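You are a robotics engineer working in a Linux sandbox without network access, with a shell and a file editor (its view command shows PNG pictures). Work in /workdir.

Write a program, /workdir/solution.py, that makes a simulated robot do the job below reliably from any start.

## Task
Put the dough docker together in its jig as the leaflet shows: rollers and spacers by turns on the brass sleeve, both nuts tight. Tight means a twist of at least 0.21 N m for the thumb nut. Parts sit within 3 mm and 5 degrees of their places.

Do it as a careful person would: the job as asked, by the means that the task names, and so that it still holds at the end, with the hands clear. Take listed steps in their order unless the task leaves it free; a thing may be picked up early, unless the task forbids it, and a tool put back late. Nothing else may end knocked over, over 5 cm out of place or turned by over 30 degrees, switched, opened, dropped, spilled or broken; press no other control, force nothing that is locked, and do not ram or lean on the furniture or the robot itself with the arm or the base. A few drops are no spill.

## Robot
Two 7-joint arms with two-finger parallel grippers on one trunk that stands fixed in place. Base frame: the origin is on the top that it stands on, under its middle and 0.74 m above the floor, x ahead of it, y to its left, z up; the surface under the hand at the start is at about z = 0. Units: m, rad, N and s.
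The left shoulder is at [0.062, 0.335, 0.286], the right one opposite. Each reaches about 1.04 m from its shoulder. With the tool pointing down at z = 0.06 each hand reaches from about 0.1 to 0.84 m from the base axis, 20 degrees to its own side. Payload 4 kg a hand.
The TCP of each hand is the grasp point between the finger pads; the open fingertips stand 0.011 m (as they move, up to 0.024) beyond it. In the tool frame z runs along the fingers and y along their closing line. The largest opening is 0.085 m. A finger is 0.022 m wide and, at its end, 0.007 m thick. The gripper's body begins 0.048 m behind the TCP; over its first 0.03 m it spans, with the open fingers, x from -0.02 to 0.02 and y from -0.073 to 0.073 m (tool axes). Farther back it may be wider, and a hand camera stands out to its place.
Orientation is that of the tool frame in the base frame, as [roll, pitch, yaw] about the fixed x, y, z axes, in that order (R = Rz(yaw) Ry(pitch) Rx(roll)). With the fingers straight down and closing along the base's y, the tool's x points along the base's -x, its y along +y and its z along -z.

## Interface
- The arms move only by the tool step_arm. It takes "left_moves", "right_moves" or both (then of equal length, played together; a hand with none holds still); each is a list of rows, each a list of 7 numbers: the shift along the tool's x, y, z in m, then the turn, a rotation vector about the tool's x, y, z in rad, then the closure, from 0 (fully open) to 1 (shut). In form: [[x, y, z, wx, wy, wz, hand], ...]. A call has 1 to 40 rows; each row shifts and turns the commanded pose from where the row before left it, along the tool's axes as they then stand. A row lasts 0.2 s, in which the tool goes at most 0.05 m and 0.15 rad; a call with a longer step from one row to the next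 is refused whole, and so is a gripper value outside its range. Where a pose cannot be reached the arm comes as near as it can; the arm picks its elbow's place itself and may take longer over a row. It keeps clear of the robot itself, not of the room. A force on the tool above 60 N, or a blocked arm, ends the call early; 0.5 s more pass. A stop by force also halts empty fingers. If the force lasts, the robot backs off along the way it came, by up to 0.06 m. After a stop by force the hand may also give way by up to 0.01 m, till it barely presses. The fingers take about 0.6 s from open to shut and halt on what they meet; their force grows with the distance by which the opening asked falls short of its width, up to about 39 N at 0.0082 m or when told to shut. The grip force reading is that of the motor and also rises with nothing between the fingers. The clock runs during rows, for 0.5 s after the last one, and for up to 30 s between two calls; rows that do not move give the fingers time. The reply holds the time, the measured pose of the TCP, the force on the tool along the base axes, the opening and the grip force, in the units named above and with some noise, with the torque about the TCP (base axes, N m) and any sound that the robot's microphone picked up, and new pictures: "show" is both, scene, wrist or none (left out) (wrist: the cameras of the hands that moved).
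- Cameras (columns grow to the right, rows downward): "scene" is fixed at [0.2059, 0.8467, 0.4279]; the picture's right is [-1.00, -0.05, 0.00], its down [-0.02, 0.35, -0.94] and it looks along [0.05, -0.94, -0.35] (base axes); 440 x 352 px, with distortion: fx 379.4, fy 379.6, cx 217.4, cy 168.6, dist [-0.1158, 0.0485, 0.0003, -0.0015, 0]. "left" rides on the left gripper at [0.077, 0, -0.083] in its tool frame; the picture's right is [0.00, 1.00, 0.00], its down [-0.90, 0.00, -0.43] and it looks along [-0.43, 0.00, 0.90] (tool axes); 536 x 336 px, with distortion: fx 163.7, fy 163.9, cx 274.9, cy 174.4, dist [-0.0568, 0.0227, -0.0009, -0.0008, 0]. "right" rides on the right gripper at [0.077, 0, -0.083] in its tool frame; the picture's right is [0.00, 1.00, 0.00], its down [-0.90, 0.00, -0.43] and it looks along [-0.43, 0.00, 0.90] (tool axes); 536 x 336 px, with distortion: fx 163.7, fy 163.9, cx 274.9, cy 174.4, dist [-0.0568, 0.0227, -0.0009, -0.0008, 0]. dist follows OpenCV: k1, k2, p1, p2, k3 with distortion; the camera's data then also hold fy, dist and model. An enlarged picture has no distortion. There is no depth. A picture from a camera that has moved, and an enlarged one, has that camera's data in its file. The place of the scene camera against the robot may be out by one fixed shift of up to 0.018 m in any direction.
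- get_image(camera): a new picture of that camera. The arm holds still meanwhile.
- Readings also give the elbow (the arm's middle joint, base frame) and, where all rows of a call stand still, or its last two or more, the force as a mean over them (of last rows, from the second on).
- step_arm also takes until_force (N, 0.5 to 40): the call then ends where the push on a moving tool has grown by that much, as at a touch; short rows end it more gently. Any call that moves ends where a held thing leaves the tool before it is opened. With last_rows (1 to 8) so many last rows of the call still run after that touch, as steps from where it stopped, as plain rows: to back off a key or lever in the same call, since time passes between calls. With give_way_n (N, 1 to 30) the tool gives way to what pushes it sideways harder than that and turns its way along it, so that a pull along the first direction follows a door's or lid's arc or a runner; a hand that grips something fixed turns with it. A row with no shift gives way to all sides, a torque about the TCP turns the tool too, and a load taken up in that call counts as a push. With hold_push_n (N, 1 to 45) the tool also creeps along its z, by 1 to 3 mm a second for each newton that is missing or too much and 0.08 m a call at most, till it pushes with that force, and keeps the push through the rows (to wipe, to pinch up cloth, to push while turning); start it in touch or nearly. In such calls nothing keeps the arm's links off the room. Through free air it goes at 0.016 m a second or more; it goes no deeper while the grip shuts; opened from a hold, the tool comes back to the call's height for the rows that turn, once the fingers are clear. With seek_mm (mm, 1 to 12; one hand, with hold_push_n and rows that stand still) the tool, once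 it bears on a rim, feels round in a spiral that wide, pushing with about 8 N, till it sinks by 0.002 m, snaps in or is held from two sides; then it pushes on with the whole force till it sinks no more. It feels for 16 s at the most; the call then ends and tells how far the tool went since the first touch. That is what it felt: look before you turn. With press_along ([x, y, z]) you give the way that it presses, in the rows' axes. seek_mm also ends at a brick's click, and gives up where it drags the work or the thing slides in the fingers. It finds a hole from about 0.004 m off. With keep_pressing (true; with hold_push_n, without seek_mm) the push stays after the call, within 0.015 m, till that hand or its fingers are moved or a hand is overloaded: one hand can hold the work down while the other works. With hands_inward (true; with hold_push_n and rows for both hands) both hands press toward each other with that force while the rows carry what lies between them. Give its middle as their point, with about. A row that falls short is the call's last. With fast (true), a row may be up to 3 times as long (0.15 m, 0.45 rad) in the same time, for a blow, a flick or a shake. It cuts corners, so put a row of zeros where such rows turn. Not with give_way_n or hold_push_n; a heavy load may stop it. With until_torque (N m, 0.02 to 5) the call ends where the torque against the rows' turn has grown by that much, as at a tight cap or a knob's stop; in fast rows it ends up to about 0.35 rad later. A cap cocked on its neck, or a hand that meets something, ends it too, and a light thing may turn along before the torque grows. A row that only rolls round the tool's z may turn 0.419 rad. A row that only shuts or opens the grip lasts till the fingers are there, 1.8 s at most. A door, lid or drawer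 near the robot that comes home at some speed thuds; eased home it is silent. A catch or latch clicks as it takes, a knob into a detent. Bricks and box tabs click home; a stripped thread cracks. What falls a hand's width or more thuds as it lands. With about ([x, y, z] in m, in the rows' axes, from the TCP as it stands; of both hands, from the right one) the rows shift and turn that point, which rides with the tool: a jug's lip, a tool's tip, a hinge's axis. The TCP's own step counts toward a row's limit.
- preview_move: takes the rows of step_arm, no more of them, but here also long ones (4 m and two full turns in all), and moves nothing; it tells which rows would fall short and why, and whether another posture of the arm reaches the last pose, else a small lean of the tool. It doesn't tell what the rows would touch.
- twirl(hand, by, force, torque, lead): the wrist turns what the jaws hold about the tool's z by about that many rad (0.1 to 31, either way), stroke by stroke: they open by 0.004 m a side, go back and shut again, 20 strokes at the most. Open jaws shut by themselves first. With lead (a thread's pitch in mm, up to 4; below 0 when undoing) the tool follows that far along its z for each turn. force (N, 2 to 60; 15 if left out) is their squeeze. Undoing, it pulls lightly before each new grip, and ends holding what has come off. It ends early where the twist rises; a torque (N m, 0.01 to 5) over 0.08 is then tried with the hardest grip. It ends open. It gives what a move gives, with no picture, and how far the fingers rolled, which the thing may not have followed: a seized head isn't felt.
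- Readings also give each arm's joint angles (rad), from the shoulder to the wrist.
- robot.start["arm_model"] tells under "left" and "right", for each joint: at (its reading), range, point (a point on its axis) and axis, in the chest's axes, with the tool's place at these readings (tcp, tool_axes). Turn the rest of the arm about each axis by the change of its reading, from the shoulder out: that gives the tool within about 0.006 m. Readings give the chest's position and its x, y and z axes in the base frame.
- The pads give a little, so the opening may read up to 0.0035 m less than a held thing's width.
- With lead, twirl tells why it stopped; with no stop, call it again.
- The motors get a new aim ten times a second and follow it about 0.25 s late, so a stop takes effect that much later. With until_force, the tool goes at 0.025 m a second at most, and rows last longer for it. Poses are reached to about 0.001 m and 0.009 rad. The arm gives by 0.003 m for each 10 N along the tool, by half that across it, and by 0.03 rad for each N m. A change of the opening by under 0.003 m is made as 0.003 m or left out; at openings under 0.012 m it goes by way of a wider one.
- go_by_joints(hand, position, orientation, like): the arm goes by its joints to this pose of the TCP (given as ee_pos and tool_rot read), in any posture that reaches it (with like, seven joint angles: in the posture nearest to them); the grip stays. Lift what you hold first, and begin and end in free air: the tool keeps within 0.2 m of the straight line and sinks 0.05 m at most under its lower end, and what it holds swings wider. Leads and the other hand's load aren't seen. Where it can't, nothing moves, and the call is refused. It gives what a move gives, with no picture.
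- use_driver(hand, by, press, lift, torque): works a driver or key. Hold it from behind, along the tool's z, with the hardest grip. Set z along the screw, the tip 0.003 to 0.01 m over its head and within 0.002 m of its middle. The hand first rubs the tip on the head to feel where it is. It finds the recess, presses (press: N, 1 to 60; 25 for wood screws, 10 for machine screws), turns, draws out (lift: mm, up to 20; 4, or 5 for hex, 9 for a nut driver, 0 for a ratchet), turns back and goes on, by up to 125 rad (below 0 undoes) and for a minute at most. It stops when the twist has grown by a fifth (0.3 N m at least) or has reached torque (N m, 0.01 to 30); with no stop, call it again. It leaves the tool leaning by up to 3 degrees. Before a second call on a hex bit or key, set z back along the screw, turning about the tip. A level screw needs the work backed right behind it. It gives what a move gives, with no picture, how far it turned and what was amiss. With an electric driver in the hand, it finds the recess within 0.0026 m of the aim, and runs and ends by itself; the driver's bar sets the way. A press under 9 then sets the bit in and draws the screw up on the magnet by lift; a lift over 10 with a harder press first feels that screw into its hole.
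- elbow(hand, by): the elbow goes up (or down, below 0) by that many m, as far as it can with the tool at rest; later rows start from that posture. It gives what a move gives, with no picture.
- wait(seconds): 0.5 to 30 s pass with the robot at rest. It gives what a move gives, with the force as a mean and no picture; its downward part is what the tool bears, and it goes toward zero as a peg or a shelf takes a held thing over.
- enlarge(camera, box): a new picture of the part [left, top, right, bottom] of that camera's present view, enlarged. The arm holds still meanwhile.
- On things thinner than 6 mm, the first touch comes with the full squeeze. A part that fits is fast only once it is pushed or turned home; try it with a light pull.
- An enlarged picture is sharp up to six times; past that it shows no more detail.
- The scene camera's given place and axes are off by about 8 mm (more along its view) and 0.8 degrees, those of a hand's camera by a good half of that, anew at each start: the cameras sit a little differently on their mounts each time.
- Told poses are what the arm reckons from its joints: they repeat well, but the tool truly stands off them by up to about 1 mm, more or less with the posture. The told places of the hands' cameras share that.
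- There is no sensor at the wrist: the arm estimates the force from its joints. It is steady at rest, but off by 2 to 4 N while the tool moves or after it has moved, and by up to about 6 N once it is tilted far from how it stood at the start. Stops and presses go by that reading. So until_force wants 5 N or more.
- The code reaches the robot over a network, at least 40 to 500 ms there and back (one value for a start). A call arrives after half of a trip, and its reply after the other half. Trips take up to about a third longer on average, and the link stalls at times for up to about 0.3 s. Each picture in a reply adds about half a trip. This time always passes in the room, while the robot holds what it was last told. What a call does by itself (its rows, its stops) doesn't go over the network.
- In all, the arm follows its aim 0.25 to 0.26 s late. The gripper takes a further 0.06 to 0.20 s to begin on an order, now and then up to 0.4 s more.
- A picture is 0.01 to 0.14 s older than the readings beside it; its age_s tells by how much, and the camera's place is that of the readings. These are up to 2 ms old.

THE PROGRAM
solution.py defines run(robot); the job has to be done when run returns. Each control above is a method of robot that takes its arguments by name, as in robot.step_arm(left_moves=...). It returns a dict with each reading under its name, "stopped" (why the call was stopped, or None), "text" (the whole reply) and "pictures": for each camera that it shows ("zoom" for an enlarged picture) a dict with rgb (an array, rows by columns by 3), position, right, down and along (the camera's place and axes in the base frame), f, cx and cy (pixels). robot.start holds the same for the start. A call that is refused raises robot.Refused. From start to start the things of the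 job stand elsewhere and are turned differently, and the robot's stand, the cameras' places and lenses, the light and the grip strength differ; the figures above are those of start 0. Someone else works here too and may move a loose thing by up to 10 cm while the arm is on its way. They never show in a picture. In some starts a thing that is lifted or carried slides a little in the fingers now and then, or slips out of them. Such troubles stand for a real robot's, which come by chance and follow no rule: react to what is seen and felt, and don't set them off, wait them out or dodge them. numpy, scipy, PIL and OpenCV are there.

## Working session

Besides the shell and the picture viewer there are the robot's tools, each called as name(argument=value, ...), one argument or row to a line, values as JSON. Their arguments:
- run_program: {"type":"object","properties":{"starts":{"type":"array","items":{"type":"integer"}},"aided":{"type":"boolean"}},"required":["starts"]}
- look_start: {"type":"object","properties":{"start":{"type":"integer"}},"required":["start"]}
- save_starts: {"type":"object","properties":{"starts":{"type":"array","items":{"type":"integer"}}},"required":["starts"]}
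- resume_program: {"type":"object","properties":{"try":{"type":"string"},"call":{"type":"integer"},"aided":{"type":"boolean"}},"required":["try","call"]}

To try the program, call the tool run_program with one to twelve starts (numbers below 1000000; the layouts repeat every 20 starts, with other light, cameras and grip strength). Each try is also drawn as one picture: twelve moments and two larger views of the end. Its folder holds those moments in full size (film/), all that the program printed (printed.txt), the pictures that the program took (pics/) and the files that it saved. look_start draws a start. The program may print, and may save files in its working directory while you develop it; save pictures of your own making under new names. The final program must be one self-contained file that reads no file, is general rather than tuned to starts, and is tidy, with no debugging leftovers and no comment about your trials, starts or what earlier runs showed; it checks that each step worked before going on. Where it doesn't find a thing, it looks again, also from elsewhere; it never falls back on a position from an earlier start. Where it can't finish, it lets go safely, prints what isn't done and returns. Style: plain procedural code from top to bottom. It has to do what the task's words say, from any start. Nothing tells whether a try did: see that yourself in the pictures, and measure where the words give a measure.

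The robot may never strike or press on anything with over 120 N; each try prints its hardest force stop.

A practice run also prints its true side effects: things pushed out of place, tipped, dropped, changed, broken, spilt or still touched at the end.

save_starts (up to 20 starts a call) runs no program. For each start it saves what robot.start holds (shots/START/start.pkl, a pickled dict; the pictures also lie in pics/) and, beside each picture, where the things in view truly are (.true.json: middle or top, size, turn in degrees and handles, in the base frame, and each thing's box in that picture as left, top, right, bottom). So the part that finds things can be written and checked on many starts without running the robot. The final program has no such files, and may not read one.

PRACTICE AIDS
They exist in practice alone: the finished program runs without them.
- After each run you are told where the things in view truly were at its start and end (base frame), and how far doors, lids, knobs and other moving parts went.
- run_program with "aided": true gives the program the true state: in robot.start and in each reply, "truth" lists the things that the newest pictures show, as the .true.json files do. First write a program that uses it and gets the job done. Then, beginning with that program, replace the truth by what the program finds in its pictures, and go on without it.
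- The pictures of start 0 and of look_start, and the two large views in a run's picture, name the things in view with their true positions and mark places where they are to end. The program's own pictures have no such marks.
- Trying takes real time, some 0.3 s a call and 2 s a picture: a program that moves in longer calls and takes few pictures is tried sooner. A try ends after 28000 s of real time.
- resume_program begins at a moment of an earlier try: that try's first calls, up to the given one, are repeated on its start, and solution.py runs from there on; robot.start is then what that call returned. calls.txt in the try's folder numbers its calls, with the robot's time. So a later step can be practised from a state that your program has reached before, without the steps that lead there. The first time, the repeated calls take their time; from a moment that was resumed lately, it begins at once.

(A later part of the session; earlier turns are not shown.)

View /workdir/runs/002_start1/pics/000_right.png

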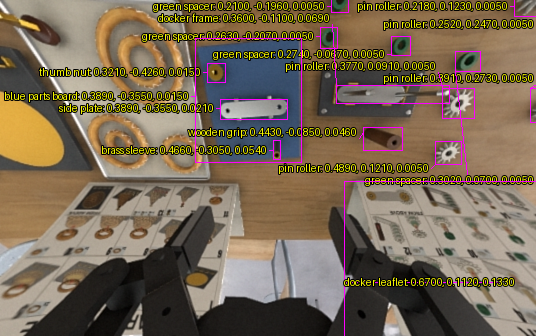

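```bash
cd /workdir; cat > lay.py <<'E'
import json,pickle
for s in range(20):
    st=pickle.load(open(f'shots/{s}/start.pkl','rb'))
    T={}
    for c in ('scene','right','left'):
        for t in json.load(open(f'shots/{s}/pics/000_{c}.true.json'))['things']:
            T[(t['name'],tuple(t['centre']))]=t
    print('==',s,st['left_ee_pos'],st['right_ee_pos'],st['chest position'], st['pictures']['scene']['position'])
    names=sorted(set(k[0] for k in T))
    for n in names:
        ts=[t for k,t in T.items() if k[0]==n]
        print('  ',n,ts[0]['size'],[ (t['centre'],t['yaw']) if n in('docker frame','side plate','docker leaflet','blue parts board') else t['centre'][:2] for t in ts], {k:v for k,v in ts[0].items() if k not in('name','centre','size','yaw','box','tilt')})
E
python3 lay.py
```

```text
== 0 [0.5419, 0.0396, 0.3075] [0.3695, -0.2741, 0.3458] [0.0, 0.0, 0.2857] [0.2059 0.8467 0.4279]
   blue parts board [0.2, 0.24, 0.03] [([0.323, -0.35, 0.015], -96.0)] {'foot_top_z': [0.0, 0.03]}
   brass sleeve [0.014, 0.014, 0.092] [[0.407, -0.313]] {'foot_top_z': [0.008, 0.1]}
   docker leaflet [0.42, 0.193, 0.265] [([0.546, 0.205, 0.133], -98.0)] {'foot_top_z': [0.0, 0.265]}
   green spacer [0.028, 0.027, 0.01] [[0.221, -0.053], [0.062, -0.094], [0.162, -0.067], [0.204, -0.188]] {'foot_top_z': [0.0, 0.01]}
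   pin roller [0.056, 0.056, 0.01] [[0.129, 0.238], [0.172, 0.091], [0.27, 0.159], [0.318, 0.065], [0.363, 0.171]] {'foot_top_z': [0.0, 0.01]}
   side plate [0.142, 0.032, 0.005] [([0.323, -0.35, 0.021], -96.0)] {'foot_top_z': [0.018, 0.023]}
   thumb nut [0.03, 0.03, 0.014] [[0.084, -0.176], [0.235, -0.316]] {'foot_top_z': [0.0, 0.014]}
   wooden grip [0.028, 0.027, 0.092] [[0.487, -0.227]] {'foot_top_z': [0.0, 0.092]}
== 1 [0.5429, 0.0282, 0.2879] [0.447, -0.3091, 0.3069] [0.0, 0.0001, 0.2859] [0.0494 0.7864 0.3446]
   blue parts board [0.2, 0.24, 0.03] [([0.389, -0.355, 0.015], -86.0)] {'foot_top_z': [0.0, 0.03]}
   brass sleeve [0.014, 0.014, 0.092] [[0.466, -0.305]] {'foot_top_z': [0.008, 0.1]}
   docker frame [0.142, 0.032, 0.114] [([0.36, -0.11, 0.069], -90.0)] {'foot_top_z': [0.012, 0.126]}
   docker leaflet [0.42, 0.193, 0.265] [([0.67, 0.112, 0.133], -92.0)] {'foot_top_z': [0.0, 0.265]}
   green spacer [0.028, 0.027, 0.01] [[0.302, 0.07], [0.274, -0.067], [0.263, -0.207], [0.21, -0.196]] {'foot_top_z': [0.0, 0.01]}
   pin roller [0.056, 0.056, 0.01] [[0.252, 0.247], [0.218, 0.123], [0.391, 0.273], [0.377, 0.091], [0.489, 0.121]] {'foot_top_z': [0.0, 0.01]}
   side plate [0.142, 0.032, 0.005] [([0.389, -0.355, 0.021], -86.0)] {'foot_top_z': [0.018, 0.023]}
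   thumb nut [0.03, 0.03, 0.014] [[0.321, -0.426]] {'foot_top_z': [0.008, 0.022]}
   wooden grip [0.028, 0.027, 0.092] [[0.443, -0.085]] {'foot_top_z': [0.0, 0.092]}
== 2 [0.4371, 0.1428, 0.3325] [0.474, -0.2656, 0.2877] [-0.0001, 0.0, 0.2858] [0.0731 0.8628 0.4723]
   blue parts board [0.2, 0.24, 0.03] [([0.375, -0.296, 0.015], -88.0)] {'foot_top_z': [0.0, 0.03]}
   brass sleeve [0.014, 0.014, 0.092] [[0.453, -0.248]] {'foot_top_z': [0.008, 0.1]}
   docker leaflet [0.42, 0.193, 0.265] [([0.641, 0.226, 0.133], -90.0)] {'foot_top_z': [0.0, 0.265]}
   green spacer [0.028, 0.027, 0.01] [[0.243, 0.007], [0.225, -0.14], [0.2, -0.085], [0.274, -0.089]] {'foot_top_z': [0.0, 0.01]}
   pin roller [0.056, 0.056, 0.01] [[0.251, 0.271], [0.223, 0.081], [0.292, 0.178], [0.379, 0.107], [0.47, 0.169]] {'foot_top_z': [0.0, 0.01]}
   side plate [0.142, 0.032, 0.005] [([0.375, -0.296, 0.021], -88.0)] {'foot_top_z': [0.018, 0.023]}
   thumb nut [0.03, 0.03, 0.014] [[0.313, -0.202], [0.149, -0.246]] {'foot_top_z': [0.008, 0.022]}
   wooden grip [0.028, 0.027, 0.092] [[0.206, -0.198]] {'foot_top_z': [0.0, 0.092]}
== 3 [0.4444, 0.1169, 0.2825] [0.4507, -0.3038, 0.2787] [-0.0001, -0.0, 0.2857] [-0.0198 -0.1471  1.1017]
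   blue parts board [0.2, 0.24, 0.03] [([0.341, -0.302, 0.015], -91.0)] {'foot_top_z': [0.0, 0.03]}
   brass sleeve [0.014, 0.014, 0.092] [[0.422, -0.259]] {'foot_top_z': [0.008, 0.1]}
   docker leaflet [0.42, 0.193, 0.265] [([0.6, 0.258, 0.133], -87.0)] {'foot_top_z': [0.0, 0.265]}
   green spacer [0.028, 0.027, 0.01] [[0.258, 0.077], [0.199, 0.078], [0.175, 0.001], [0.178, -0.171]] {'foot_top_z': [0.0, 0.01]}
   pin roller [0.056, 0.056, 0.01] [[0.156, 0.249], [0.103, 0.097], [0.348, 0.258], [0.433, -0.003], [0.392, 0.142]] {'foot_top_z': [0.0, 0.01]}
   side plate [0.142, 0.032, 0.005] [([0.341, -0.302, 0.021], -91.0)] {'foot_top_z': [0.018, 0.023]}
   thumb nut [0.03, 0.03, 0.014] [[0.256, -0.218], [0.128, -0.261]] {'foot_top_z': [0.008, 0.022]}
   wooden grip [0.028, 0.027, 0.092] [[0.27, -0.325]] {'foot_top_z': [0.008, 0.1]}
== 4 [0.495, 0.5427, 0.277] [0.3761, -0.0026, 0.3548] [0.0002, 0.0, 0.2857] [1.2986 0.165  0.5472]
   almond ring [0.1, 0.1, 0.014] [[0.457, 0.521]] {'foot_top_z': [0.004, 0.018]}
   brass sleeve [0.014, 0.014, 0.092] [[0.312, 0.333]] {'foot_top_z': [0.008, 0.1]}
   green spacer [0.028, 0.027, 0.01] [[0.301, 0.051], [0.272, 0.009], [0.336, 0.112], [0.393, -0.006]] {'foot_top_z': [0.0, 0.01]}
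   pin roller [0.056, 0.056, 0.01] [[0.26, -0.216], [0.357, -0.119], [-0.062, -0.076], [0.101, -0.044], [0.07, 0.091]] {'foot_top_z': [0.0, 0.01]}
   ring cake leaflet [0.42, 0.193, 0.265] [[0.386, 0.703]] {'foot_top_z': [0.0, 0.265]}
   side plate [0.142, 0.032, 0.005] [([0.402, 0.312, 0.021], 48.0)] {'foot_top_z': [0.018, 0.023]}
   thumb nut [0.03, 0.03, 0.014] [[0.509, 0.146], [0.595, 0.212]] {'foot_top_z': [0.0, 0.014]}
   wooden grip [0.028, 0.027, 0.092] [[0.388, 0.083]] {'foot_top_z': [0.0, 0.092]}
== 5 [0.368, 0.0771, 0.3477] [0.4684, -0.4106, 0.3362] [-0.0001, -0.0002, 0.2859] [-0.0627 -0.0404  1.0892]
   almond ring [0.1, 0.1, 0.014] [[0.445, -0.492]] {'foot_top_z': [0.004, 0.018]}
   brass sleeve [0.014, 0.014, 0.092] [[0.406, -0.265]] {'foot_top_z': [0.008, 0.1]}
   green spacer [0.028, 0.027, 0.01] [[0.355, 0.07], [0.218, 0.13], [0.127, -0.07], [0.191, -0.047]] {'foot_top_z': [0.0, 0.01]}
   pin roller [0.056, 0.056, 0.01] [[0.204, 0.258], [0.106, 0.073], [0.399, 0.329], [0.446, -0.001], [0.325, 0.19]] {'foot_top_z': [0.0, 0.01]}
   ring cake leaflet [0.42, 0.193, 0.265] [[0.623, -0.57]] {'foot_top_z': [0.0, 0.265]}
   side plate [0.142, 0.032, 0.005] [([0.326, -0.309, 0.021], -91.0)] {'foot_top_z': [0.018, 0.023]}
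   thumb nut [0.03, 0.03, 0.014] [[0.154, -0.2], [0.216, -0.326]] {'foot_top_z': [0.0, 0.014]}
   wooden grip [0.028, 0.027, 0.092] [[0.143, -0.418]] {'foot_top_z': [-0.004, 0.031]}
== 6 [0.4517, 0.085, 0.3314] [0.4212, -0.3444, 0.3306] [0.0001, -0.0001, 0.2858] [ 0.0096 -0.8271  0.4696]
   blue parts board [0.2, 0.24, 0.03] [([0.388, -0.332, 0.015], -82.0)] {'foot_top_z': [0.0, 0.03]}
   brass sleeve [0.014, 0.014, 0.092] [[0.461, -0.277]] {'foot_top_z': [0.008, 0.1]}
   docker frame [0.142, 0.032, 0.114] [([0.36, -0.11, 0.069], -90.0)] {'foot_top_z': [0.012, 0.126]}
   docker leaflet [0.42, 0.193, 0.265] [([0.613, 0.072, 0.133], -86.0)] {'foot_top_z': [0.0, 0.265]}
   green spacer [0.028, 0.027, 0.01] [[0.246, -0.063], [0.216, -0.129], [0.169, -0.209]] {'foot_top_z': [0.0, 0.01]}
   pin roller [0.056, 0.056, 0.01] [[0.154, 0.156], [0.211, 0.053], [0.317, 0.227], [0.318, 0.072], [0.422, 0.14]] {'foot_top_z': [0.0, 0.01]}
   side plate [0.142, 0.032, 0.005] [([0.388, -0.332, 0.021], -82.0)] {'foot_top_z': [0.018, 0.023]}
   thumb nut [0.03, 0.03, 0.014] [[0.171, -0.269], [0.215, -0.351]] {'foot_top_z': [0.0, 0.014]}
   wooden grip [0.028, 0.027, 0.092] [[0.225, -0.206]] {'foot_top_z': [-0.004, 0.031]}
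== 7 [0.5433, 0.0069, 0.3047] [0.4979, -0.4744, 0.3196] [-0.0002, 0.0002, 0.2858] [0.115  1.1685 0.3908]
   almond ring [0.1, 0.1, 0.014] [[0.495, -0.542]] {'foot_top_z': [0.004, 0.018]}
   brass sleeve [0.014, 0.014, 0.092] [[0.451, -0.296]] {'foot_top_z': [0.008, 0.1]}
   docker leaflet [0.42, 0.193, 0.265] [([0.663, 0.145, 0.133], -91.0)] {'foot_top_z': [0.0, 0.265]}
   green spacer [0.028, 0.027, 0.01] [[0.145, -0.052], [0.263, -0.14], [0.206, -0.092], [0.111, -0.208]] {'foot_top_z': [0.0, 0.01]}
   pin roller [0.056, 0.056, 0.01] [[0.282, 0.149], [0.25, -0.004], [0.378, 0.22], [0.466, 0.016], [0.406, 0.127]] {'foot_top_z': [0.0, 0.01]}
   side plate [0.142, 0.032, 0.005] [([0.372, -0.344, 0.021], -88.0)] {'foot_top_z': [0.018, 0.023]}
   thumb nut [0.03, 0.03, 0.014] [[0.321, -0.319], [0.299, -0.42]] {'foot_top_z': [0.008, 0.022]}
   wooden grip [0.028, 0.027, 0.092] [[0.557, -0.12]] {'foot_top_z': [0.0, 0.092]}
== 8 [0.4509, 0.0895, 0.2762] [0.475, -0.2635, 0.3461] [-0.0001, 0.0, 0.286] [-0.8615  1.1198  0.4694]
   blue parts board [0.2, 0.24, 0.03] [([0.401, -0.291, 0.015], -81.0)] {'foot_top_z': [0.0, 0.03]}
   brass sleeve [0.014, 0.014, 0.092] [[0.473, -0.234]] {'foot_top_z': [0.008, 0.1]}
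   docker frame [0.142, 0.032, 0.114] [([0.36, -0.06, 0.069], -90.0)] {'foot_top_z': [0.012, 0.126]}
   docker leaflet [0.42, 0.193, 0.265] [([0.666, 0.169, 0.133], -87.0)] {'foot_top_z': [0.0, 0.265]}
   green spacer [0.028, 0.027, 0.01] [[0.249, 0.008], [0.154, -0.003], [0.296, -0.02], [0.172, -0.119]] {'foot_top_z': [0.0, 0.01]}
   pin roller [0.056, 0.056, 0.01] [[0.201, 0.231], [0.229, 0.102], [0.473, 0.253], [0.352, 0.163], [0.489, 0.089]] {'foot_top_z': [0.0, 0.01]}
   side plate [0.142, 0.032, 0.005] [([0.401, -0.291, 0.021], -81.0)] {'foot_top_z': [0.018, 0.023]}
   thumb nut [0.03, 0.03, 0.014] [[0.343, -0.251]] {'foot_top_z': [0.008, 0.022]}
   wooden grip [0.028, 0.027, 0.092] [[0.456, -0.354]] {'foot_top_z': [0.008, 0.1]}
== 9 [0.4599, -0.0101, 0.3736] [0.3881, -0.4437, 0.3542] [0.0001, 0.0001, 0.2858] [ 0.1111 -0.9127  0.4607]
   blue parts board [0.2, 0.24, 0.03] [([0.401, -0.403, 0.015], -93.0)] {'foot_top_z': [0.0, 0.03]}
   brass sleeve [0.014, 0.014, 0.092] [[0.484, -0.363]] {'foot_top_z': [0.008, 0.1]}
   docker leaflet [0.42, 0.193, 0.265] [([0.672, -0.025, 0.133], -91.0)] {'foot_top_z': [0.0, 0.265]}
   green spacer [0.028, 0.027, 0.01] [[0.166, -0.174], [0.256, -0.099], [0.2, -0.25], [0.267, -0.227]] {'foot_top_z': [0.0, 0.01]}
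   pin roller [0.056, 0.056, 0.01] [[0.121, 0.087], [0.21, 0.05], [0.38, 0.216], [0.373, 0.016], [0.471, 0.065]] {'foot_top_z': [0.0, 0.01]}
   side plate [0.142, 0.032, 0.005] [([0.401, -0.403, 0.021], -93.0)] {'foot_top_z': [0.018, 0.023]}
   thumb nut [0.03, 0.03, 0.014] [[0.203, -0.406], [0.131, -0.393]] {'foot_top_z': [0.0, 0.014]}
   wooden grip [0.028, 0.027, 0.092] [[0.489, -0.237]] {'foot_top_z': [0.0, 0.092]}
== 10 [0.4477, 0.1042, 0.3017] [0.4648, -0.3908, 0.3487] [0.0003, 0.0, 0.2858] [-0.3564 -0.6232  0.5183]
   almond ring [0.1, 0.1, 0.014] [[0.445, -0.492]] {'foot_top_z': [0.004, 0.018]}
   brass sleeve [0.014, 0.014, 0.092] [[0.4, -0.25]] {'foot_top_z': [0.008, 0.1]}
   docker frame [0.142, 0.032, 0.114] [([0.31, -0.06, 0.069], -90.0)] {'foot_top_z': [0.012, 0.126]}
   docker leaflet [0.42, 0.193, 0.265] [([0.612, 0.169, 0.133], -89.0)] {'foot_top_z': [0.0, 0.265]}
   green spacer [0.028, 0.027, 0.01] [[0.198, -0.005], [0.126, 0.028], [0.089, -0.146], [0.216, -0.119]] {'foot_top_z': [0.0, 0.01]}
   pin roller [0.056, 0.056, 0.01] [[0.183, 0.219], [0.22, 0.125], [0.306, 0.295], [0.419, 0.115], [0.328, 0.179]] {'foot_top_z': [0.0, 0.01]}
   side plate [0.142, 0.032, 0.005] [([0.32, -0.295, 0.021], -90.0)] {'foot_top_z': [0.018, 0.023]}
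   thumb nut [0.03, 0.03, 0.014] [[0.231, -0.189]] {'foot_top_z': [-0.007, 0.031]}
   wooden grip [0.028, 0.027, 0.092] [[0.601, -0.169]] {'foot_top_z': [0.0, 0.092]}
== 11 [0.4551, 0.0617, 0.3674] [0.4626, -0.2855, 0.2661] [0.0, -0.0, 0.2857] [-0.6834  1.3155  0.5543]
   almond ring [0.1, 0.1, 0.014] [[0.445, -0.492]] {'foot_top_z': [0.004, 0.018]}
   blue parts board [0.2, 0.24, 0.03] [([0.316, -0.296, 0.015], -86.0)] {'foot_top_z': [0.0, 0.03]}
   brass sleeve [0.014, 0.014, 0.092] [[0.393, -0.246]] {'foot_top_z': [0.008, 0.1]}
   green spacer [0.028, 0.027, 0.01] [[0.185, 0.014], [0.221, -0.065], [0.153, -0.079], [0.157, -0.133]] {'foot_top_z': [0.0, 0.01]}
   pin roller [0.056, 0.056, 0.01] [[0.075, 0.118], [0.218, 0.084], [0.209, 0.223], [0.355, 0.085], [0.429, 0.175]] {'foot_top_z': [0.0, 0.01]}
   side plate [0.142, 0.032, 0.005] [([0.316, -0.296, 0.021], -86.0)] {'foot_top_z': [0.018, 0.023]}
   thumb nut [0.03, 0.03, 0.014] [[0.206, -0.266], [0.256, -0.361]] {'foot_top_z': [0.008, 0.022]}
   wooden grip [0.028, 0.027, 0.092] [[0.418, 0.025]] {'foot_top_z': [0.0, 0.092]}
== 12 [0.4526, 0.0793, 0.3289] [0.4233, -0.4302, 0.2853] [-0.0, -0.0001, 0.2858] [0.052  0.1076 1.0671]
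   almond ring [0.1, 0.1, 0.014] [[0.445, -0.542]] {'foot_top_z': [0.004, 0.018]}
   brass sleeve [0.014, 0.014, 0.092] [[0.398, -0.318]] {'foot_top_z': [0.008, 0.1]}
   docker leaflet [0.42, 0.193, 0.265] [([0.624, 0.11, 0.133], -90.0)] {'foot_top_z': [0.0, 0.265]}
   green spacer [0.028, 0.027, 0.01] [[0.148, -0.011], [0.225, -0.1], [0.15, -0.134], [0.156, -0.186]] {'foot_top_z': [0.0, 0.01]}
   pin roller [0.056, 0.056, 0.01] [[0.228, 0.266], [0.15, 0.149], [0.259, 0.069], [0.455, -0.006], [0.413, 0.122]] {'foot_top_z': [0.0, 0.01]}
   side plate [0.142, 0.032, 0.005] [([0.318, -0.362, 0.021], -91.0)] {'foot_top_z': [0.018, 0.023]}
   thumb nut [0.03, 0.03, 0.014] [[0.246, -0.231], [0.269, -0.425]] {'foot_top_z': [0.0, 0.014]}
   wooden grip [0.028, 0.027, 0.092] [[0.204, -0.446]] {'foot_top_z': [0.008, 0.1]}
== 13 [0.5434, 0.0035, 0.2927] [0.3538, -0.2939, 0.3653] [0.0, 0.0001, 0.2856] [0.0063 0.0714 1.0908]
   brass sleeve [0.014, 0.014, 0.092] [[0.45, -0.3]] {'foot_top_z': [0.008, 0.1]}
   docker frame [0.142, 0.032, 0.114] [([0.36, -0.11, 0.069], -90.0)] {'foot_top_z': [0.012, 0.126]}
   docker leaflet [0.42, 0.193, 0.265] [([0.648, 0.036, 0.133], -88.0)] {'foot_top_z': [0.0, 0.265]}
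   green spacer [0.028, 0.027, 0.01] [[0.189, 0.022], [0.216, -0.064], [0.275, -0.041], [0.143, -0.222]] {'foot_top_z': [0.0, 0.01]}
   pin roller [0.056, 0.056, 0.01] [[0.196, 0.173], [0.119, -0.026], [0.405, 0.265], [0.328, 0.077], [0.458, 0.07]] {'foot_top_z': [0.0, 0.01]}
   side plate [0.142, 0.032, 0.005] [([0.37, -0.345, 0.021], -90.0)] {'foot_top_z': [0.018, 0.023]}
   thumb nut [0.03, 0.03, 0.014] [[0.25, -0.185], [0.311, -0.4]] {'foot_top_z': [0.0, 0.014]}
   wooden grip [0.028, 0.027, 0.092] [[0.25, -0.496]] {'foot_top_z': [-0.001, 0.055]}
== 14 [0.0649, 0.8021, 0.3072] [0.3752, 0.0217, 0.3121] [-0.0, -0.0001, 0.2857] [-0.3873  1.2145  0.419 ]
   almond ring [0.16, 0.16, 0.014] [[0.302, 0.025]] {'foot_top_z': [0.004, 0.018]}
   brass sleeve [0.014, 0.014, 0.092] [[0.499, 0.29]] {'foot_top_z': [0.008, 0.1]}
   green spacer [0.028, 0.027, 0.01] [[0.164, 0.601], [0.27, 0.506], [0.198, 0.395], [0.184, 0.463]] {'foot_top_z': [0.0, 0.01]}
   pin roller [0.056, 0.056, 0.01] [[0.066, 0.735], [0.09, 0.6], [0.248, 0.733], [0.32, 0.644], [0.454, 0.676]] {'foot_top_z': [0.0, 0.01]}
   side plate [0.142, 0.032, 0.005] [([0.417, 0.248, 0.021], -92.0)] {'foot_top_z': [0.018, 0.023]}
   thumb nut [0.03, 0.03, 0.014] [[0.297, 0.352], [0.311, 0.175]] {'foot_top_z': [-0.007, 0.029]}
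   wooden grip [0.028, 0.027, 0.092] [[0.244, 0.453]] {'foot_top_z': [0.0, 0.092]}
== 15 [0.4181, 0.1914, 0.3201] [0.4187, -0.1908, 0.3668] [-0.0, -0.0, 0.2859] [ 1.1364 -0.6145  0.3211]
   brass sleeve [0.014, 0.014, 0.092] [[0.711, 0.092]] {'foot_top_z': [0.008, 0.1]}
   docker frame [0.142, 0.032, 0.114] [([0.51, -0.04, 0.069], 0.0)] {'foot_top_z': [0.012, 0.126]}
   docker leaflet [0.42, 0.193, 0.265] [([0.412, 0.265, 0.133], 1.0)] {'foot_top_z': [0.0, 0.265]}
   green spacer [0.028, 0.027, 0.01] [[0.399, -0.216], [0.572, -0.234], [0.458, -0.116], [0.566, -0.137]] {'foot_top_z': [0.0, 0.01]}
   pin roller [0.056, 0.056, 0.01] [[0.179, -0.097], [0.325, -0.109], [0.165, 0.073], [0.329, 0.005], [0.275, 0.1]] {'foot_top_z': [0.0, 0.01]}
   side plate [0.142, 0.032, 0.005] [([0.744, 0.006, 0.021], -8.0)] {'foot_top_z': [0.018, 0.023]}
   thumb nut [0.03, 0.03, 0.014] [[0.657, -0.097], [0.793, -0.213]] {'foot_top_z': [0.008, 0.022]}
   wooden grip [0.028, 0.027, 0.092] [[0.758, 0.055]] {'foot_top_z': [0.008, 0.1]}
== 16 [0.5372, 0.0814, 0.3099] [0.3798, -0.2597, 0.3514] [-0.0, 0.0001, 0.2857] [0.2547 0.7665 0.441 ]
   brass sleeve [0.014, 0.014, 0.092] [[0.468, -0.282]] {'foot_top_z': [0.008, 0.1]}
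   docker frame [0.142, 0.032, 0.114] [([0.36, -0.11, 0.069], -90.0)] {'foot_top_z': [0.012, 0.126]}
   docker leaflet [0.42, 0.193, 0.265] [([0.653, 0.093, 0.133], -96.0)] {'foot_top_z': [0.0, 0.265]}
   green spacer [0.028, 0.027, 0.01] [[0.274, -0.087], [0.218, -0.09], [0.23, -0.165], [0.166, -0.143]] {'foot_top_z': [0.0, 0.01]}
   pin roller [0.056, 0.056, 0.01] [[0.217, 0.178], [0.281, 0.084], [0.331, 0.24], [0.468, -0.026], [0.432, 0.208]] {'foot_top_z': [0.0, 0.01]}
   side plate [0.142, 0.032, 0.005] [([0.394, -0.337, 0.021], -83.0)] {'foot_top_z': [0.018, 0.023]}
   thumb nut [0.03, 0.03, 0.014] [[0.275, -0.306], [0.143, -0.227]] {'foot_top_z': [0.008, 0.022]}
   wooden grip [0.028, 0.027, 0.092] [[0.581, -0.256]] {'foot_top_z': [0.0, 0.092]}
== 17 [0.4962, 0.2215, 0.3098] [0.4322, -0.1566, 0.2691] [0.0002, -0.0, 0.2857] [-0.0264  0.0946  1.0459]
   brass sleeve [0.014, 0.014, 0.092] [[0.342, -0.202]] {'foot_top_z': [0.008, 0.1]}
   docker frame [0.142, 0.032, 0.114] [([0.26, -0.01, 0.069], -90.0)] {'foot_top_z': [0.012, 0.126]}
   docker leaflet [0.42, 0.193, 0.265] [([0.544, 0.21, 0.133], -89.0)] {'foot_top_z': [0.0, 0.265]}
   green spacer [0.028, 0.027, 0.01] [[0.138, 0.067], [0.188, 0.0], [0.088, 0.059], [0.107, -0.071]] {'foot_top_z': [0.0, 0.01]}
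   pin roller [0.056, 0.056, 0.01] [[0.228, 0.245], [0.066, 0.187], [0.205, 0.364], [0.225, 0.13], [0.384, 0.157]] {'foot_top_z': [0.0, 0.01]}
   side plate [0.142, 0.032, 0.005] [([0.265, -0.252, 0.021], -87.0)] {'foot_top_z': [0.018, 0.023]}
   thumb nut [0.03, 0.03, 0.014] [[0.137, -0.227], [0.172, -0.302]] {'foot_top_z': [-0.005, 0.03]}
   wooden grip [0.028, 0.027, 0.092] [[0.177, -0.094]] {'foot_top_z': [0.0, 0.092]}
== 18 [0.4568, 0.0505, 0.3732] [0.3464, -0.3021, 0.3489] [0.0002, 0.0001, 0.2858] [-0.0064 -0.8492  0.4036]
   blue parts board [0.2, 0.24, 0.03] [([0.383, -0.347, 0.015], -89.0)] {'foot_top_z': [0.0, 0.03]}
   brass sleeve [0.014, 0.014, 0.092] [[0.462, -0.301]] {'foot_top_z': [0.008, 0.1]}
   docker frame [0.142, 0.032, 0.114] [([0.36, -0.11, 0.069], -90.0)] {'foot_top_z': [0.012, 0.126]}
   docker leaflet [0.42, 0.193, 0.265] [([0.637, 0.043, 0.133], -87.0)] {'foot_top_z': [0.0, 0.265]}
   green spacer [0.028, 0.027, 0.01] [[0.214, -0.025], [0.163, -0.146], [0.269, -0.138], [0.156, -0.209]] {'foot_top_z': [0.0, 0.01]}
   pin roller [0.056, 0.056, 0.01] [[0.207, 0.25], [0.252, 0.045], [0.339, 0.259], [0.375, 0.032], [0.357, 0.127]] {'foot_top_z': [0.0, 0.01]}
   side plate [0.142, 0.032, 0.005] [([0.383, -0.347, 0.021], -89.0)] {'foot_top_z': [0.018, 0.023]}
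   thumb nut [0.03, 0.03, 0.014] [[0.295, -0.428]] {'foot_top_z': [0.008, 0.022]}
   wooden grip [0.028, 0.027, 0.092] [[0.472, -0.044]] {'foot_top_z': [0.0, 0.092]}
== 19 [0.5372, 0.0815, 0.3103] [0.4894, -0.4293, 0.3411] [0.0001, -0.0001, 0.2858] [-0.9626  0.9608  0.6969]
   almond ring [0.1, 0.1, 0.014] [[0.445, -0.542]] {'foot_top_z': [0.004, 0.018]}
   blue parts board [0.2, 0.24, 0.03] [([0.358, -0.342, 0.015], -95.0)] {'foot_top_z': [0.0, 0.03]}
   brass sleeve [0.014, 0.014, 0.092] [[0.442, -0.304]] {'foot_top_z': [0.008, 0.1]}
   docker frame [0.142, 0.032, 0.114] [([0.31, -0.11, 0.069], -90.0)] {'foot_top_z': [0.012, 0.126]}
   docker leaflet [0.42, 0.193, 0.265] [([0.617, 0.077, 0.133], -87.0)] {'foot_top_z': [0.0, 0.265]}
   green spacer [0.028, 0.027, 0.01] [[0.264, 0.057], [0.21, -0.074]] {'foot_top_z': [0.0, 0.01]}
   pin roller [0.056, 0.056, 0.01] [[0.107, 0.202], [0.189, 0.079], [0.351, 0.227], [0.356, 0.071], [0.453, 0.072]] {'foot_top_z': [0.0, 0.01]}
   ring baking sheet [0.295, 0.36, 0.009] [[0.335, -0.627]] {'foot_top_z': [0.0, 0.009]}
   ring cake leaflet [0.42, 0.193, 0.265] [[0.623, -0.62]] {'foot_top_z': [0.0, 0.265]}
   side plate [0.142, 0.032, 0.005] [([0.358, -0.342, 0.021], -95.0)] {'foot_top_z': [0.018, 0.023]}
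   wooden grip [0.028, 0.027, 0.092] [[0.228, -0.195]] {'foot_top_z': [0.0, 0.092]}
```

```bash
cd /workdir; mkdir -p v; python3 -c "
import pickle,cv2,numpy as np
for g in range(0,20,10):
  ims=[]
  for s in range(g,g+10):
    st=pickle.load(open(f'shots/{s}/start.pkl','rb'))
    im=st['pictures']['right']['rgb'].copy(); im=cv2.resize(im,(536,336)); cv2.putText(im,str(s),(5,25),0,1,(255,0,0),2); ims.append(im)
  ims+= [ims[0]*0]*2
  cv2.imwrite(f'v/right{g}.png',np.vstack([np.hstack(ims[i:i+3]) for i in range(0,12,3)])[:,:,::-1])
ims=[]
for s in range(20):
    st=pickle.load(open(f'shots/{s}/start.pkl','rb'))
    im=st['pictures']['scene']['rgb'].copy(); print(s,im.shape,st['pictures']['right']['rgb'].shape,st['pictures']['right']['f'],st['pictures']['left']['f']); im=cv2.resize(im,(440,352)); cv2.putText(im,str(s),(5,25),0,1,(255,0,0),2); ims.append(im)
cv2.imwrite(f'v/scene.png',np.vstack([np.hstack(ims[i:i+4]) for i in range(0,20,4)])[:,:,::-1])
"
```

```text
0 (352, 440, 3) (336, 536, 3) 163.7 163.7
1 (352, 440, 3) (336, 536, 3) 163.7 163.7
2 (352, 440, 3) (336, 536, 3) 163.7 163.7
3 (352, 440, 3) (336, 536, 3) 163.7 163.7
4 (352, 440, 3) (336, 536, 3) 163.7 163.7
5 (352, 440, 3) (336, 536, 3) 163.7 163.7
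6 (352, 440, 3) (336, 536, 3) 163.7 163.7
7 (352, 440, 3) (336, 536, 3) 163.7 163.7
8 (352, 440, 3) (336, 536, 3) 163.7 163.7
9 (352, 440, 3) (336, 536, 3) 163.7 163.7
10 (352, 440, 3) (336, 536, 3) 163.7 163.7
11 (352, 440, 3) (336, 536, 3) 163.7 163.7
12 (352, 440, 3) (336, 536, 3) 163.7 163.7
13 (352, 440, 3) (336, 536, 3) 163.7 163.7
14 (352, 440, 3) (336, 536, 3) 163.7 163.7
15 (352, 440, 3) (336, 536, 3) 163.7 163.7
16 (352, 440, 3) (336, 536, 3) 163.7 163.7
17 (352, 440, 3) (336, 536, 3) 163.7 163.7
18 (352, 440, 3) (336, 536, 3) 163.7 163.7
19 (352, 440, 3) (336, 536, 3) 163.7 163.7
```

View /workdir/v/right0.png

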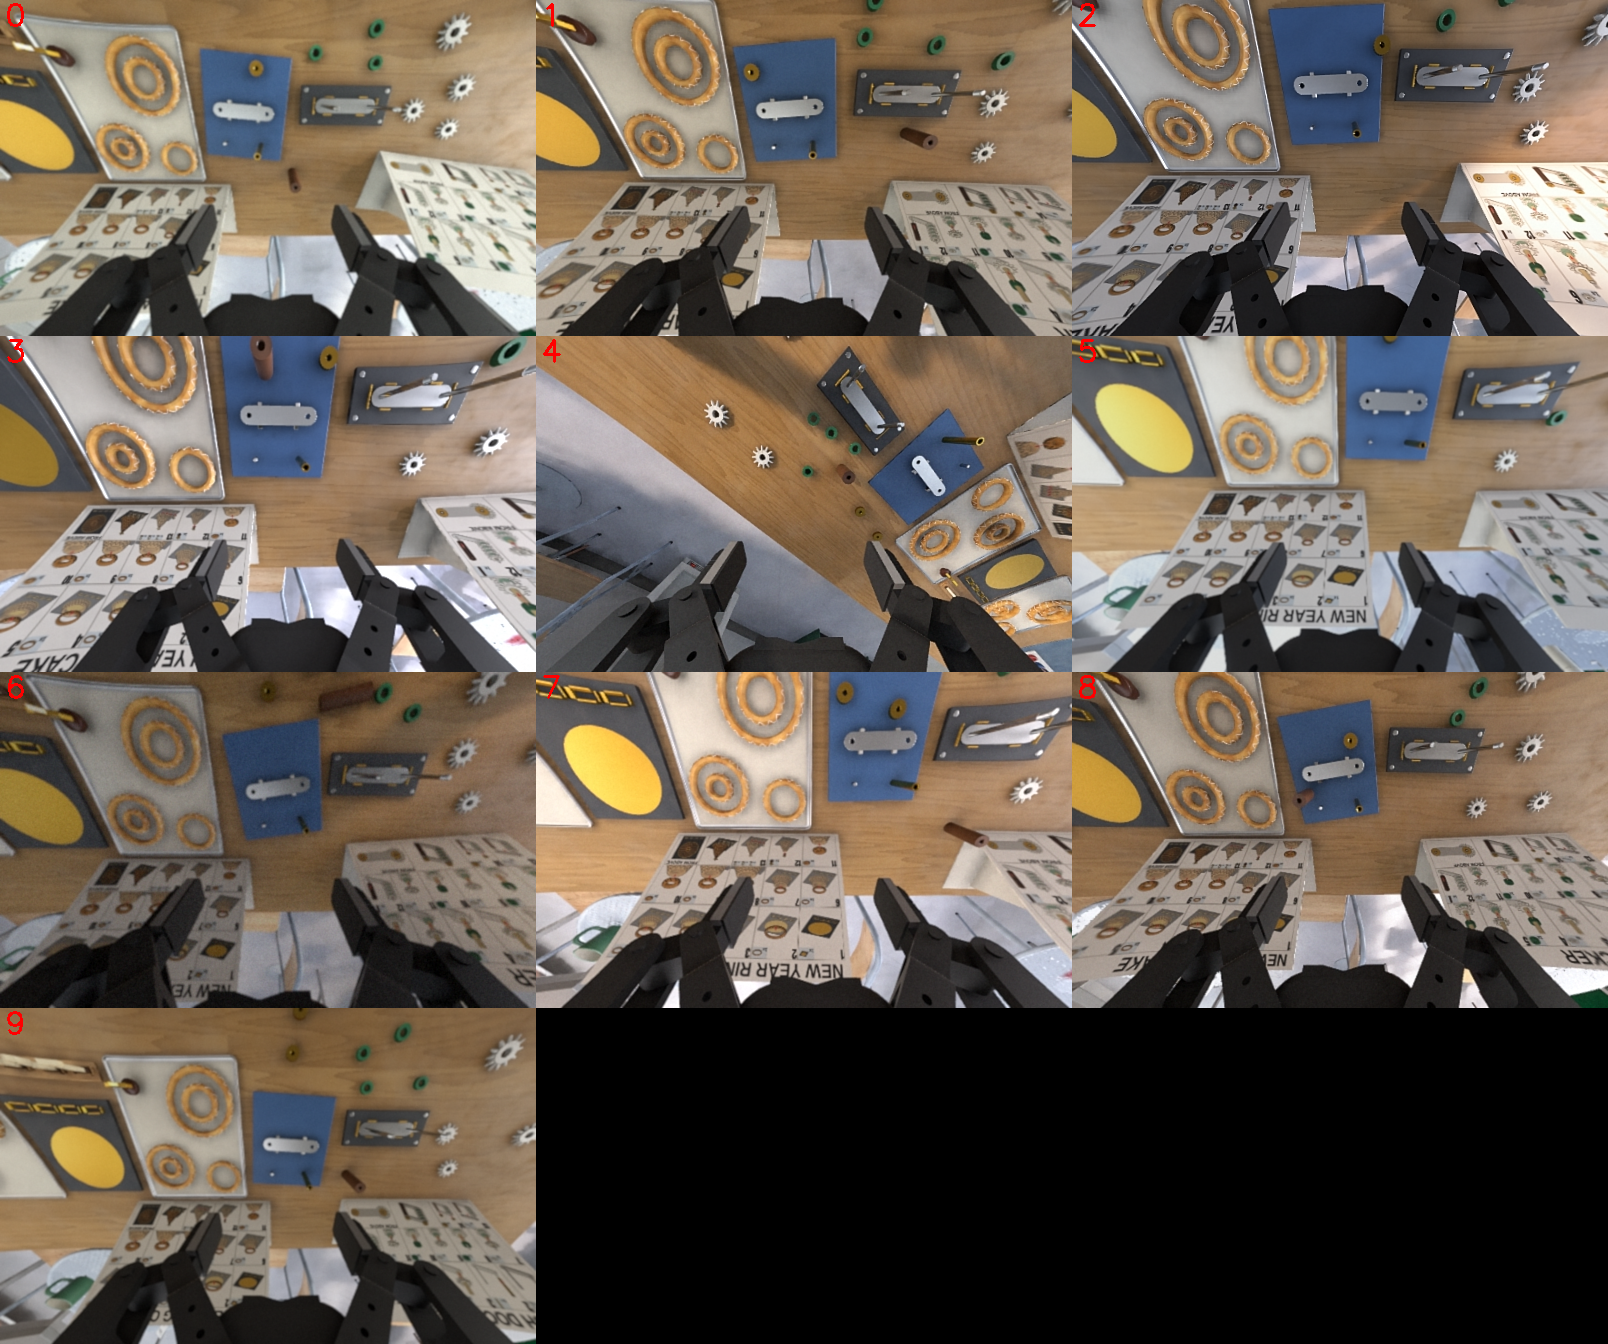

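View /workdir/v/right10.png

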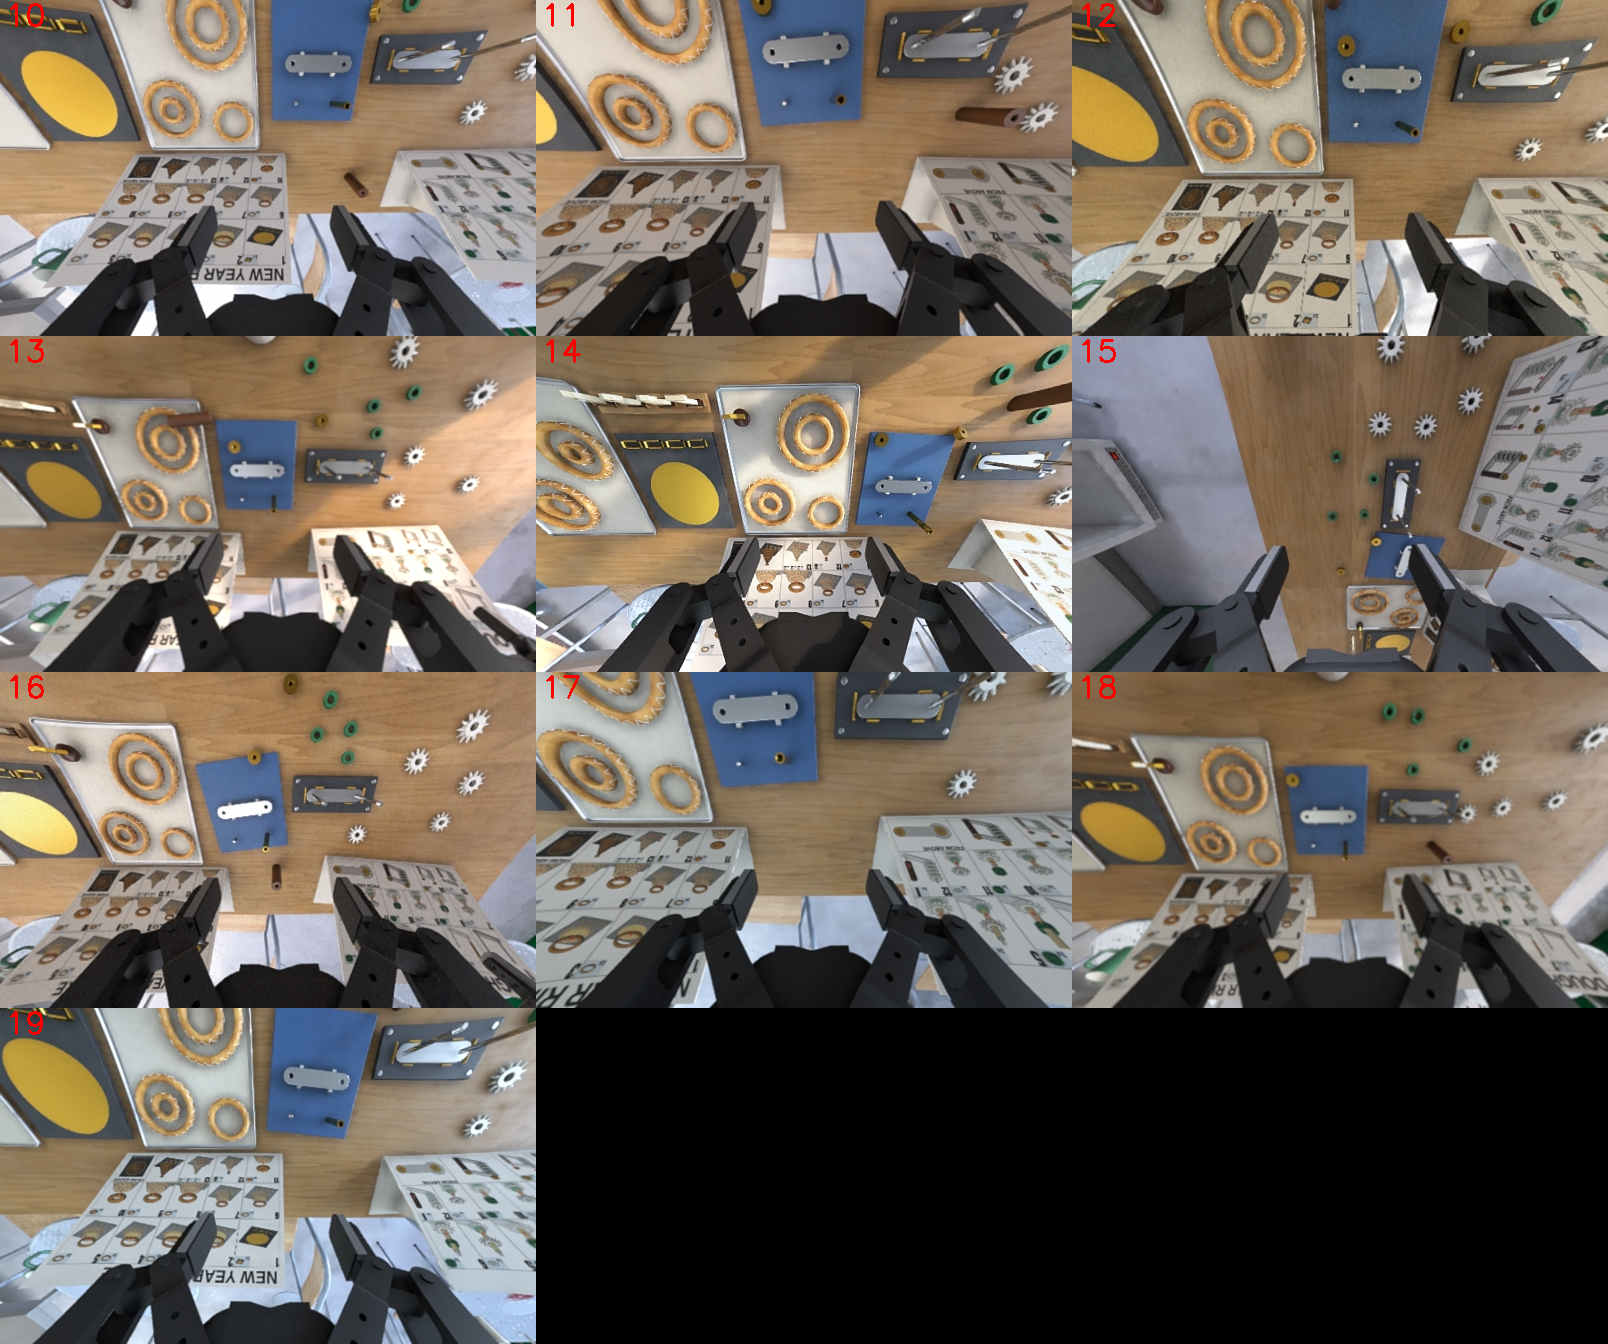

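View /workdir/v/scene.png

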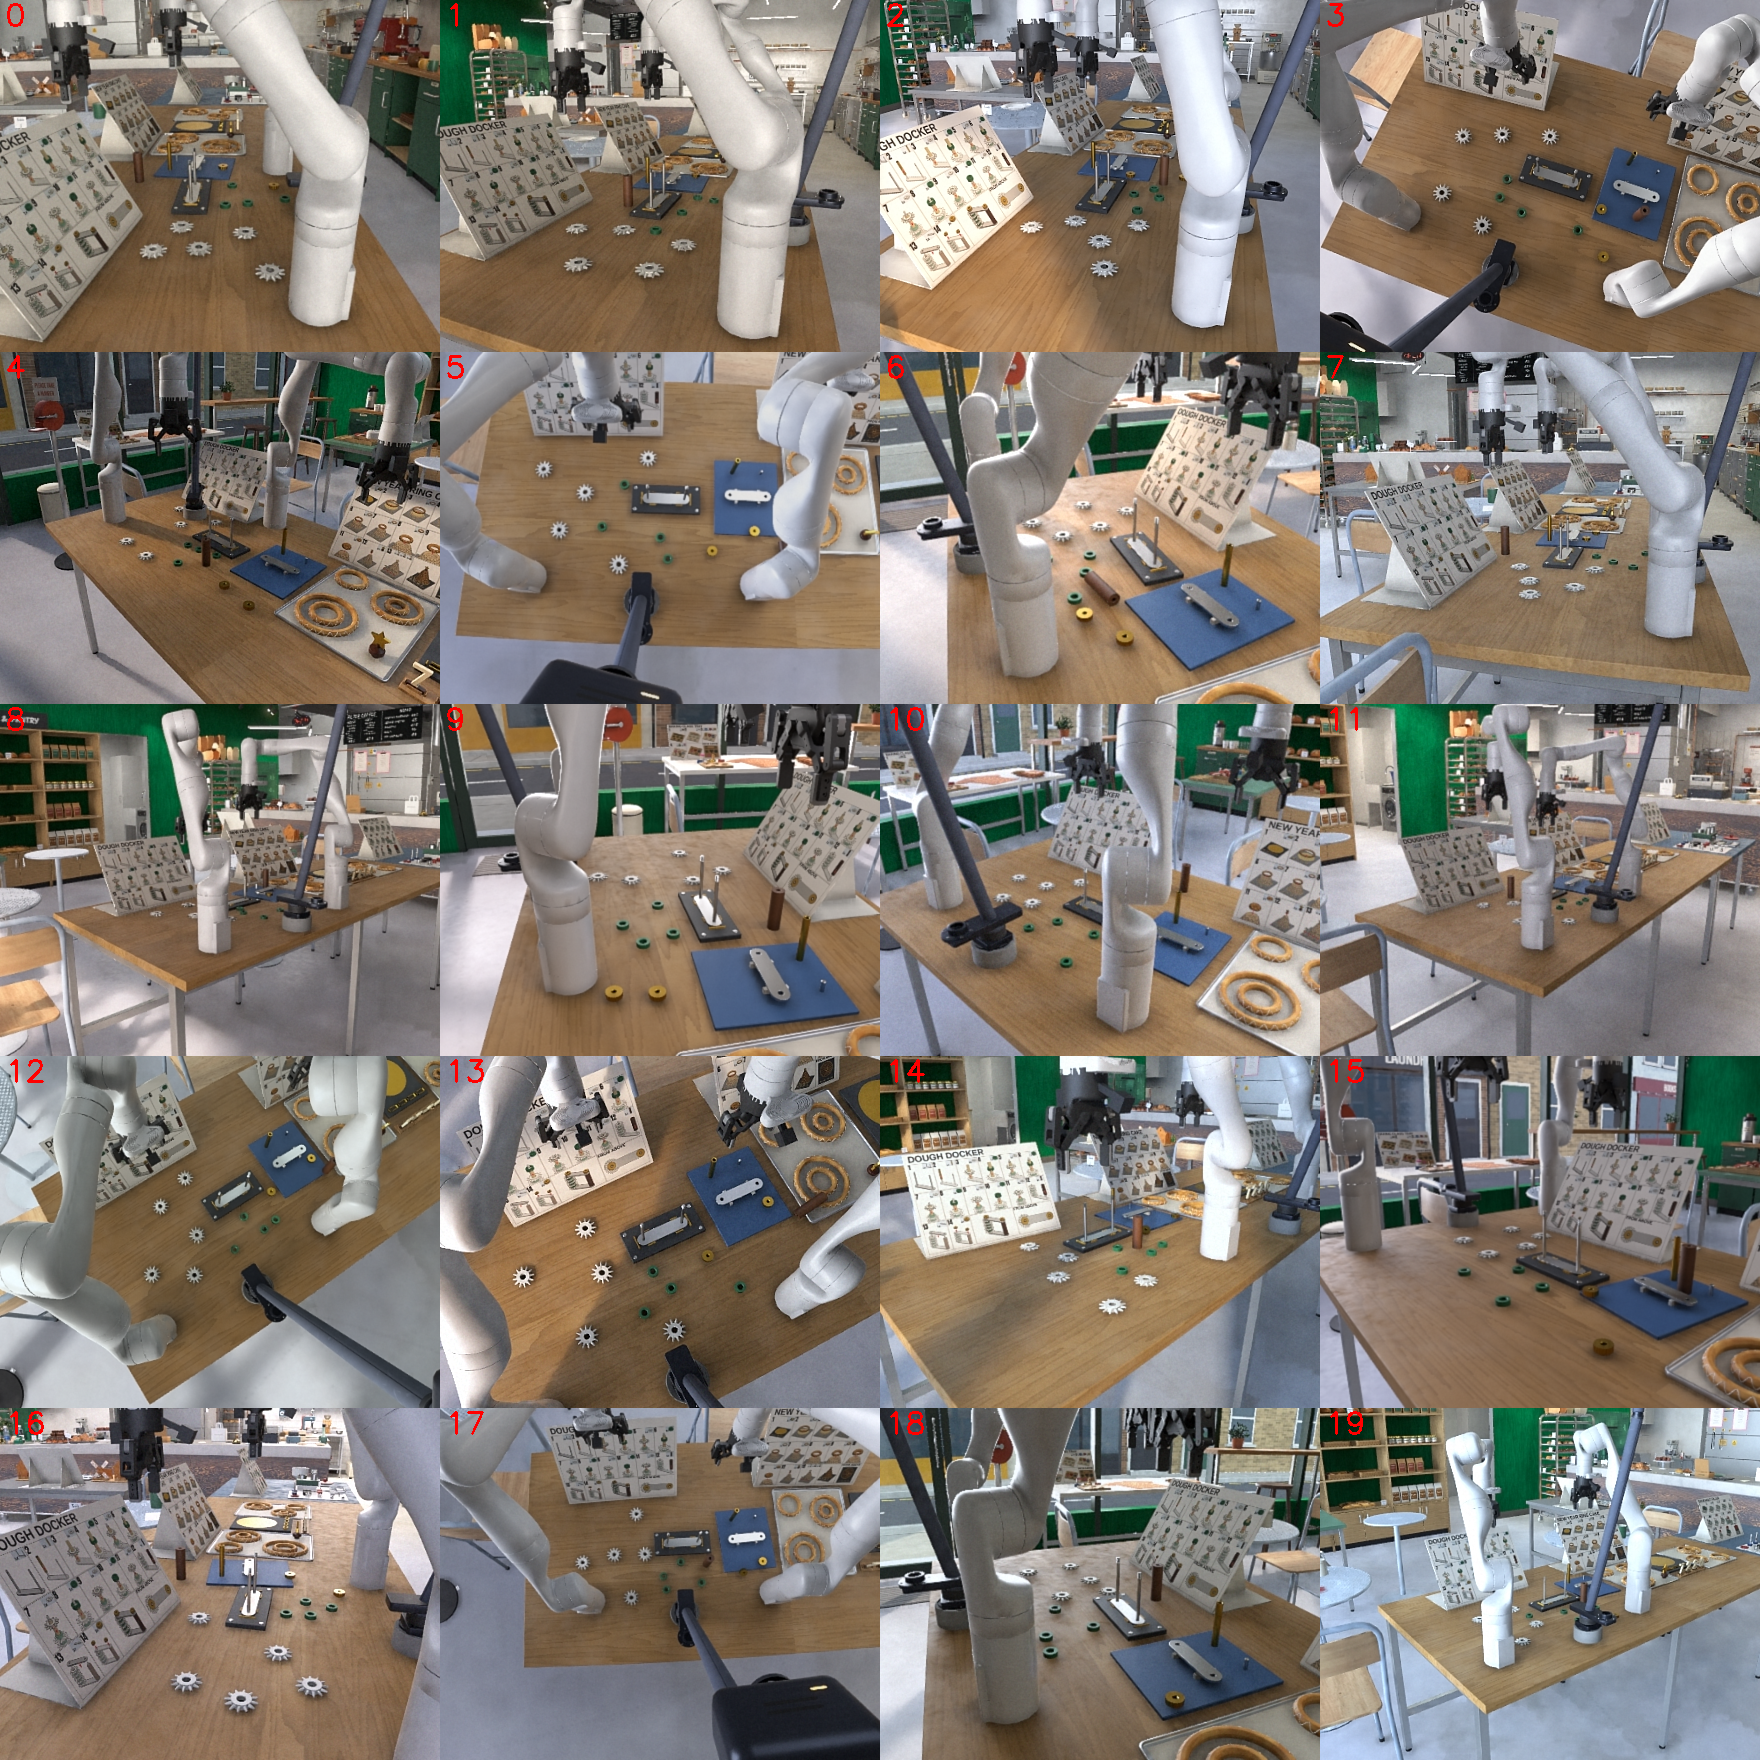

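```bash
cd /workdir; cat > solution.py <<'E'
import numpy as np, cv2
def run(robot):
    ims=[]
    def z(cam,box,name):
        r=robot.enlarge(camera=cam,box=box)
        p=r['pictures']['zoom']
        print(name,p['rgb'].shape,{k:v for k,v in p.items() if k!='rgb'})
        print(r['text'][:600])
        cv2.imwrite(name+'.png',p['rgb'][:,:,::-1])
    z('scene',[15,80,185,216],'leaf')
    z('scene',[15,90,100,158],'leaf1')
    z('scene',[95,85,180,153],'leaf2')
    z('scene',[25,145,110,213],'leaf3')
    z('scene',[95,135,180,203],'leaf4')
    z('scene',[180,130,280,210],'jig')
E
```

```text
(no output)
```

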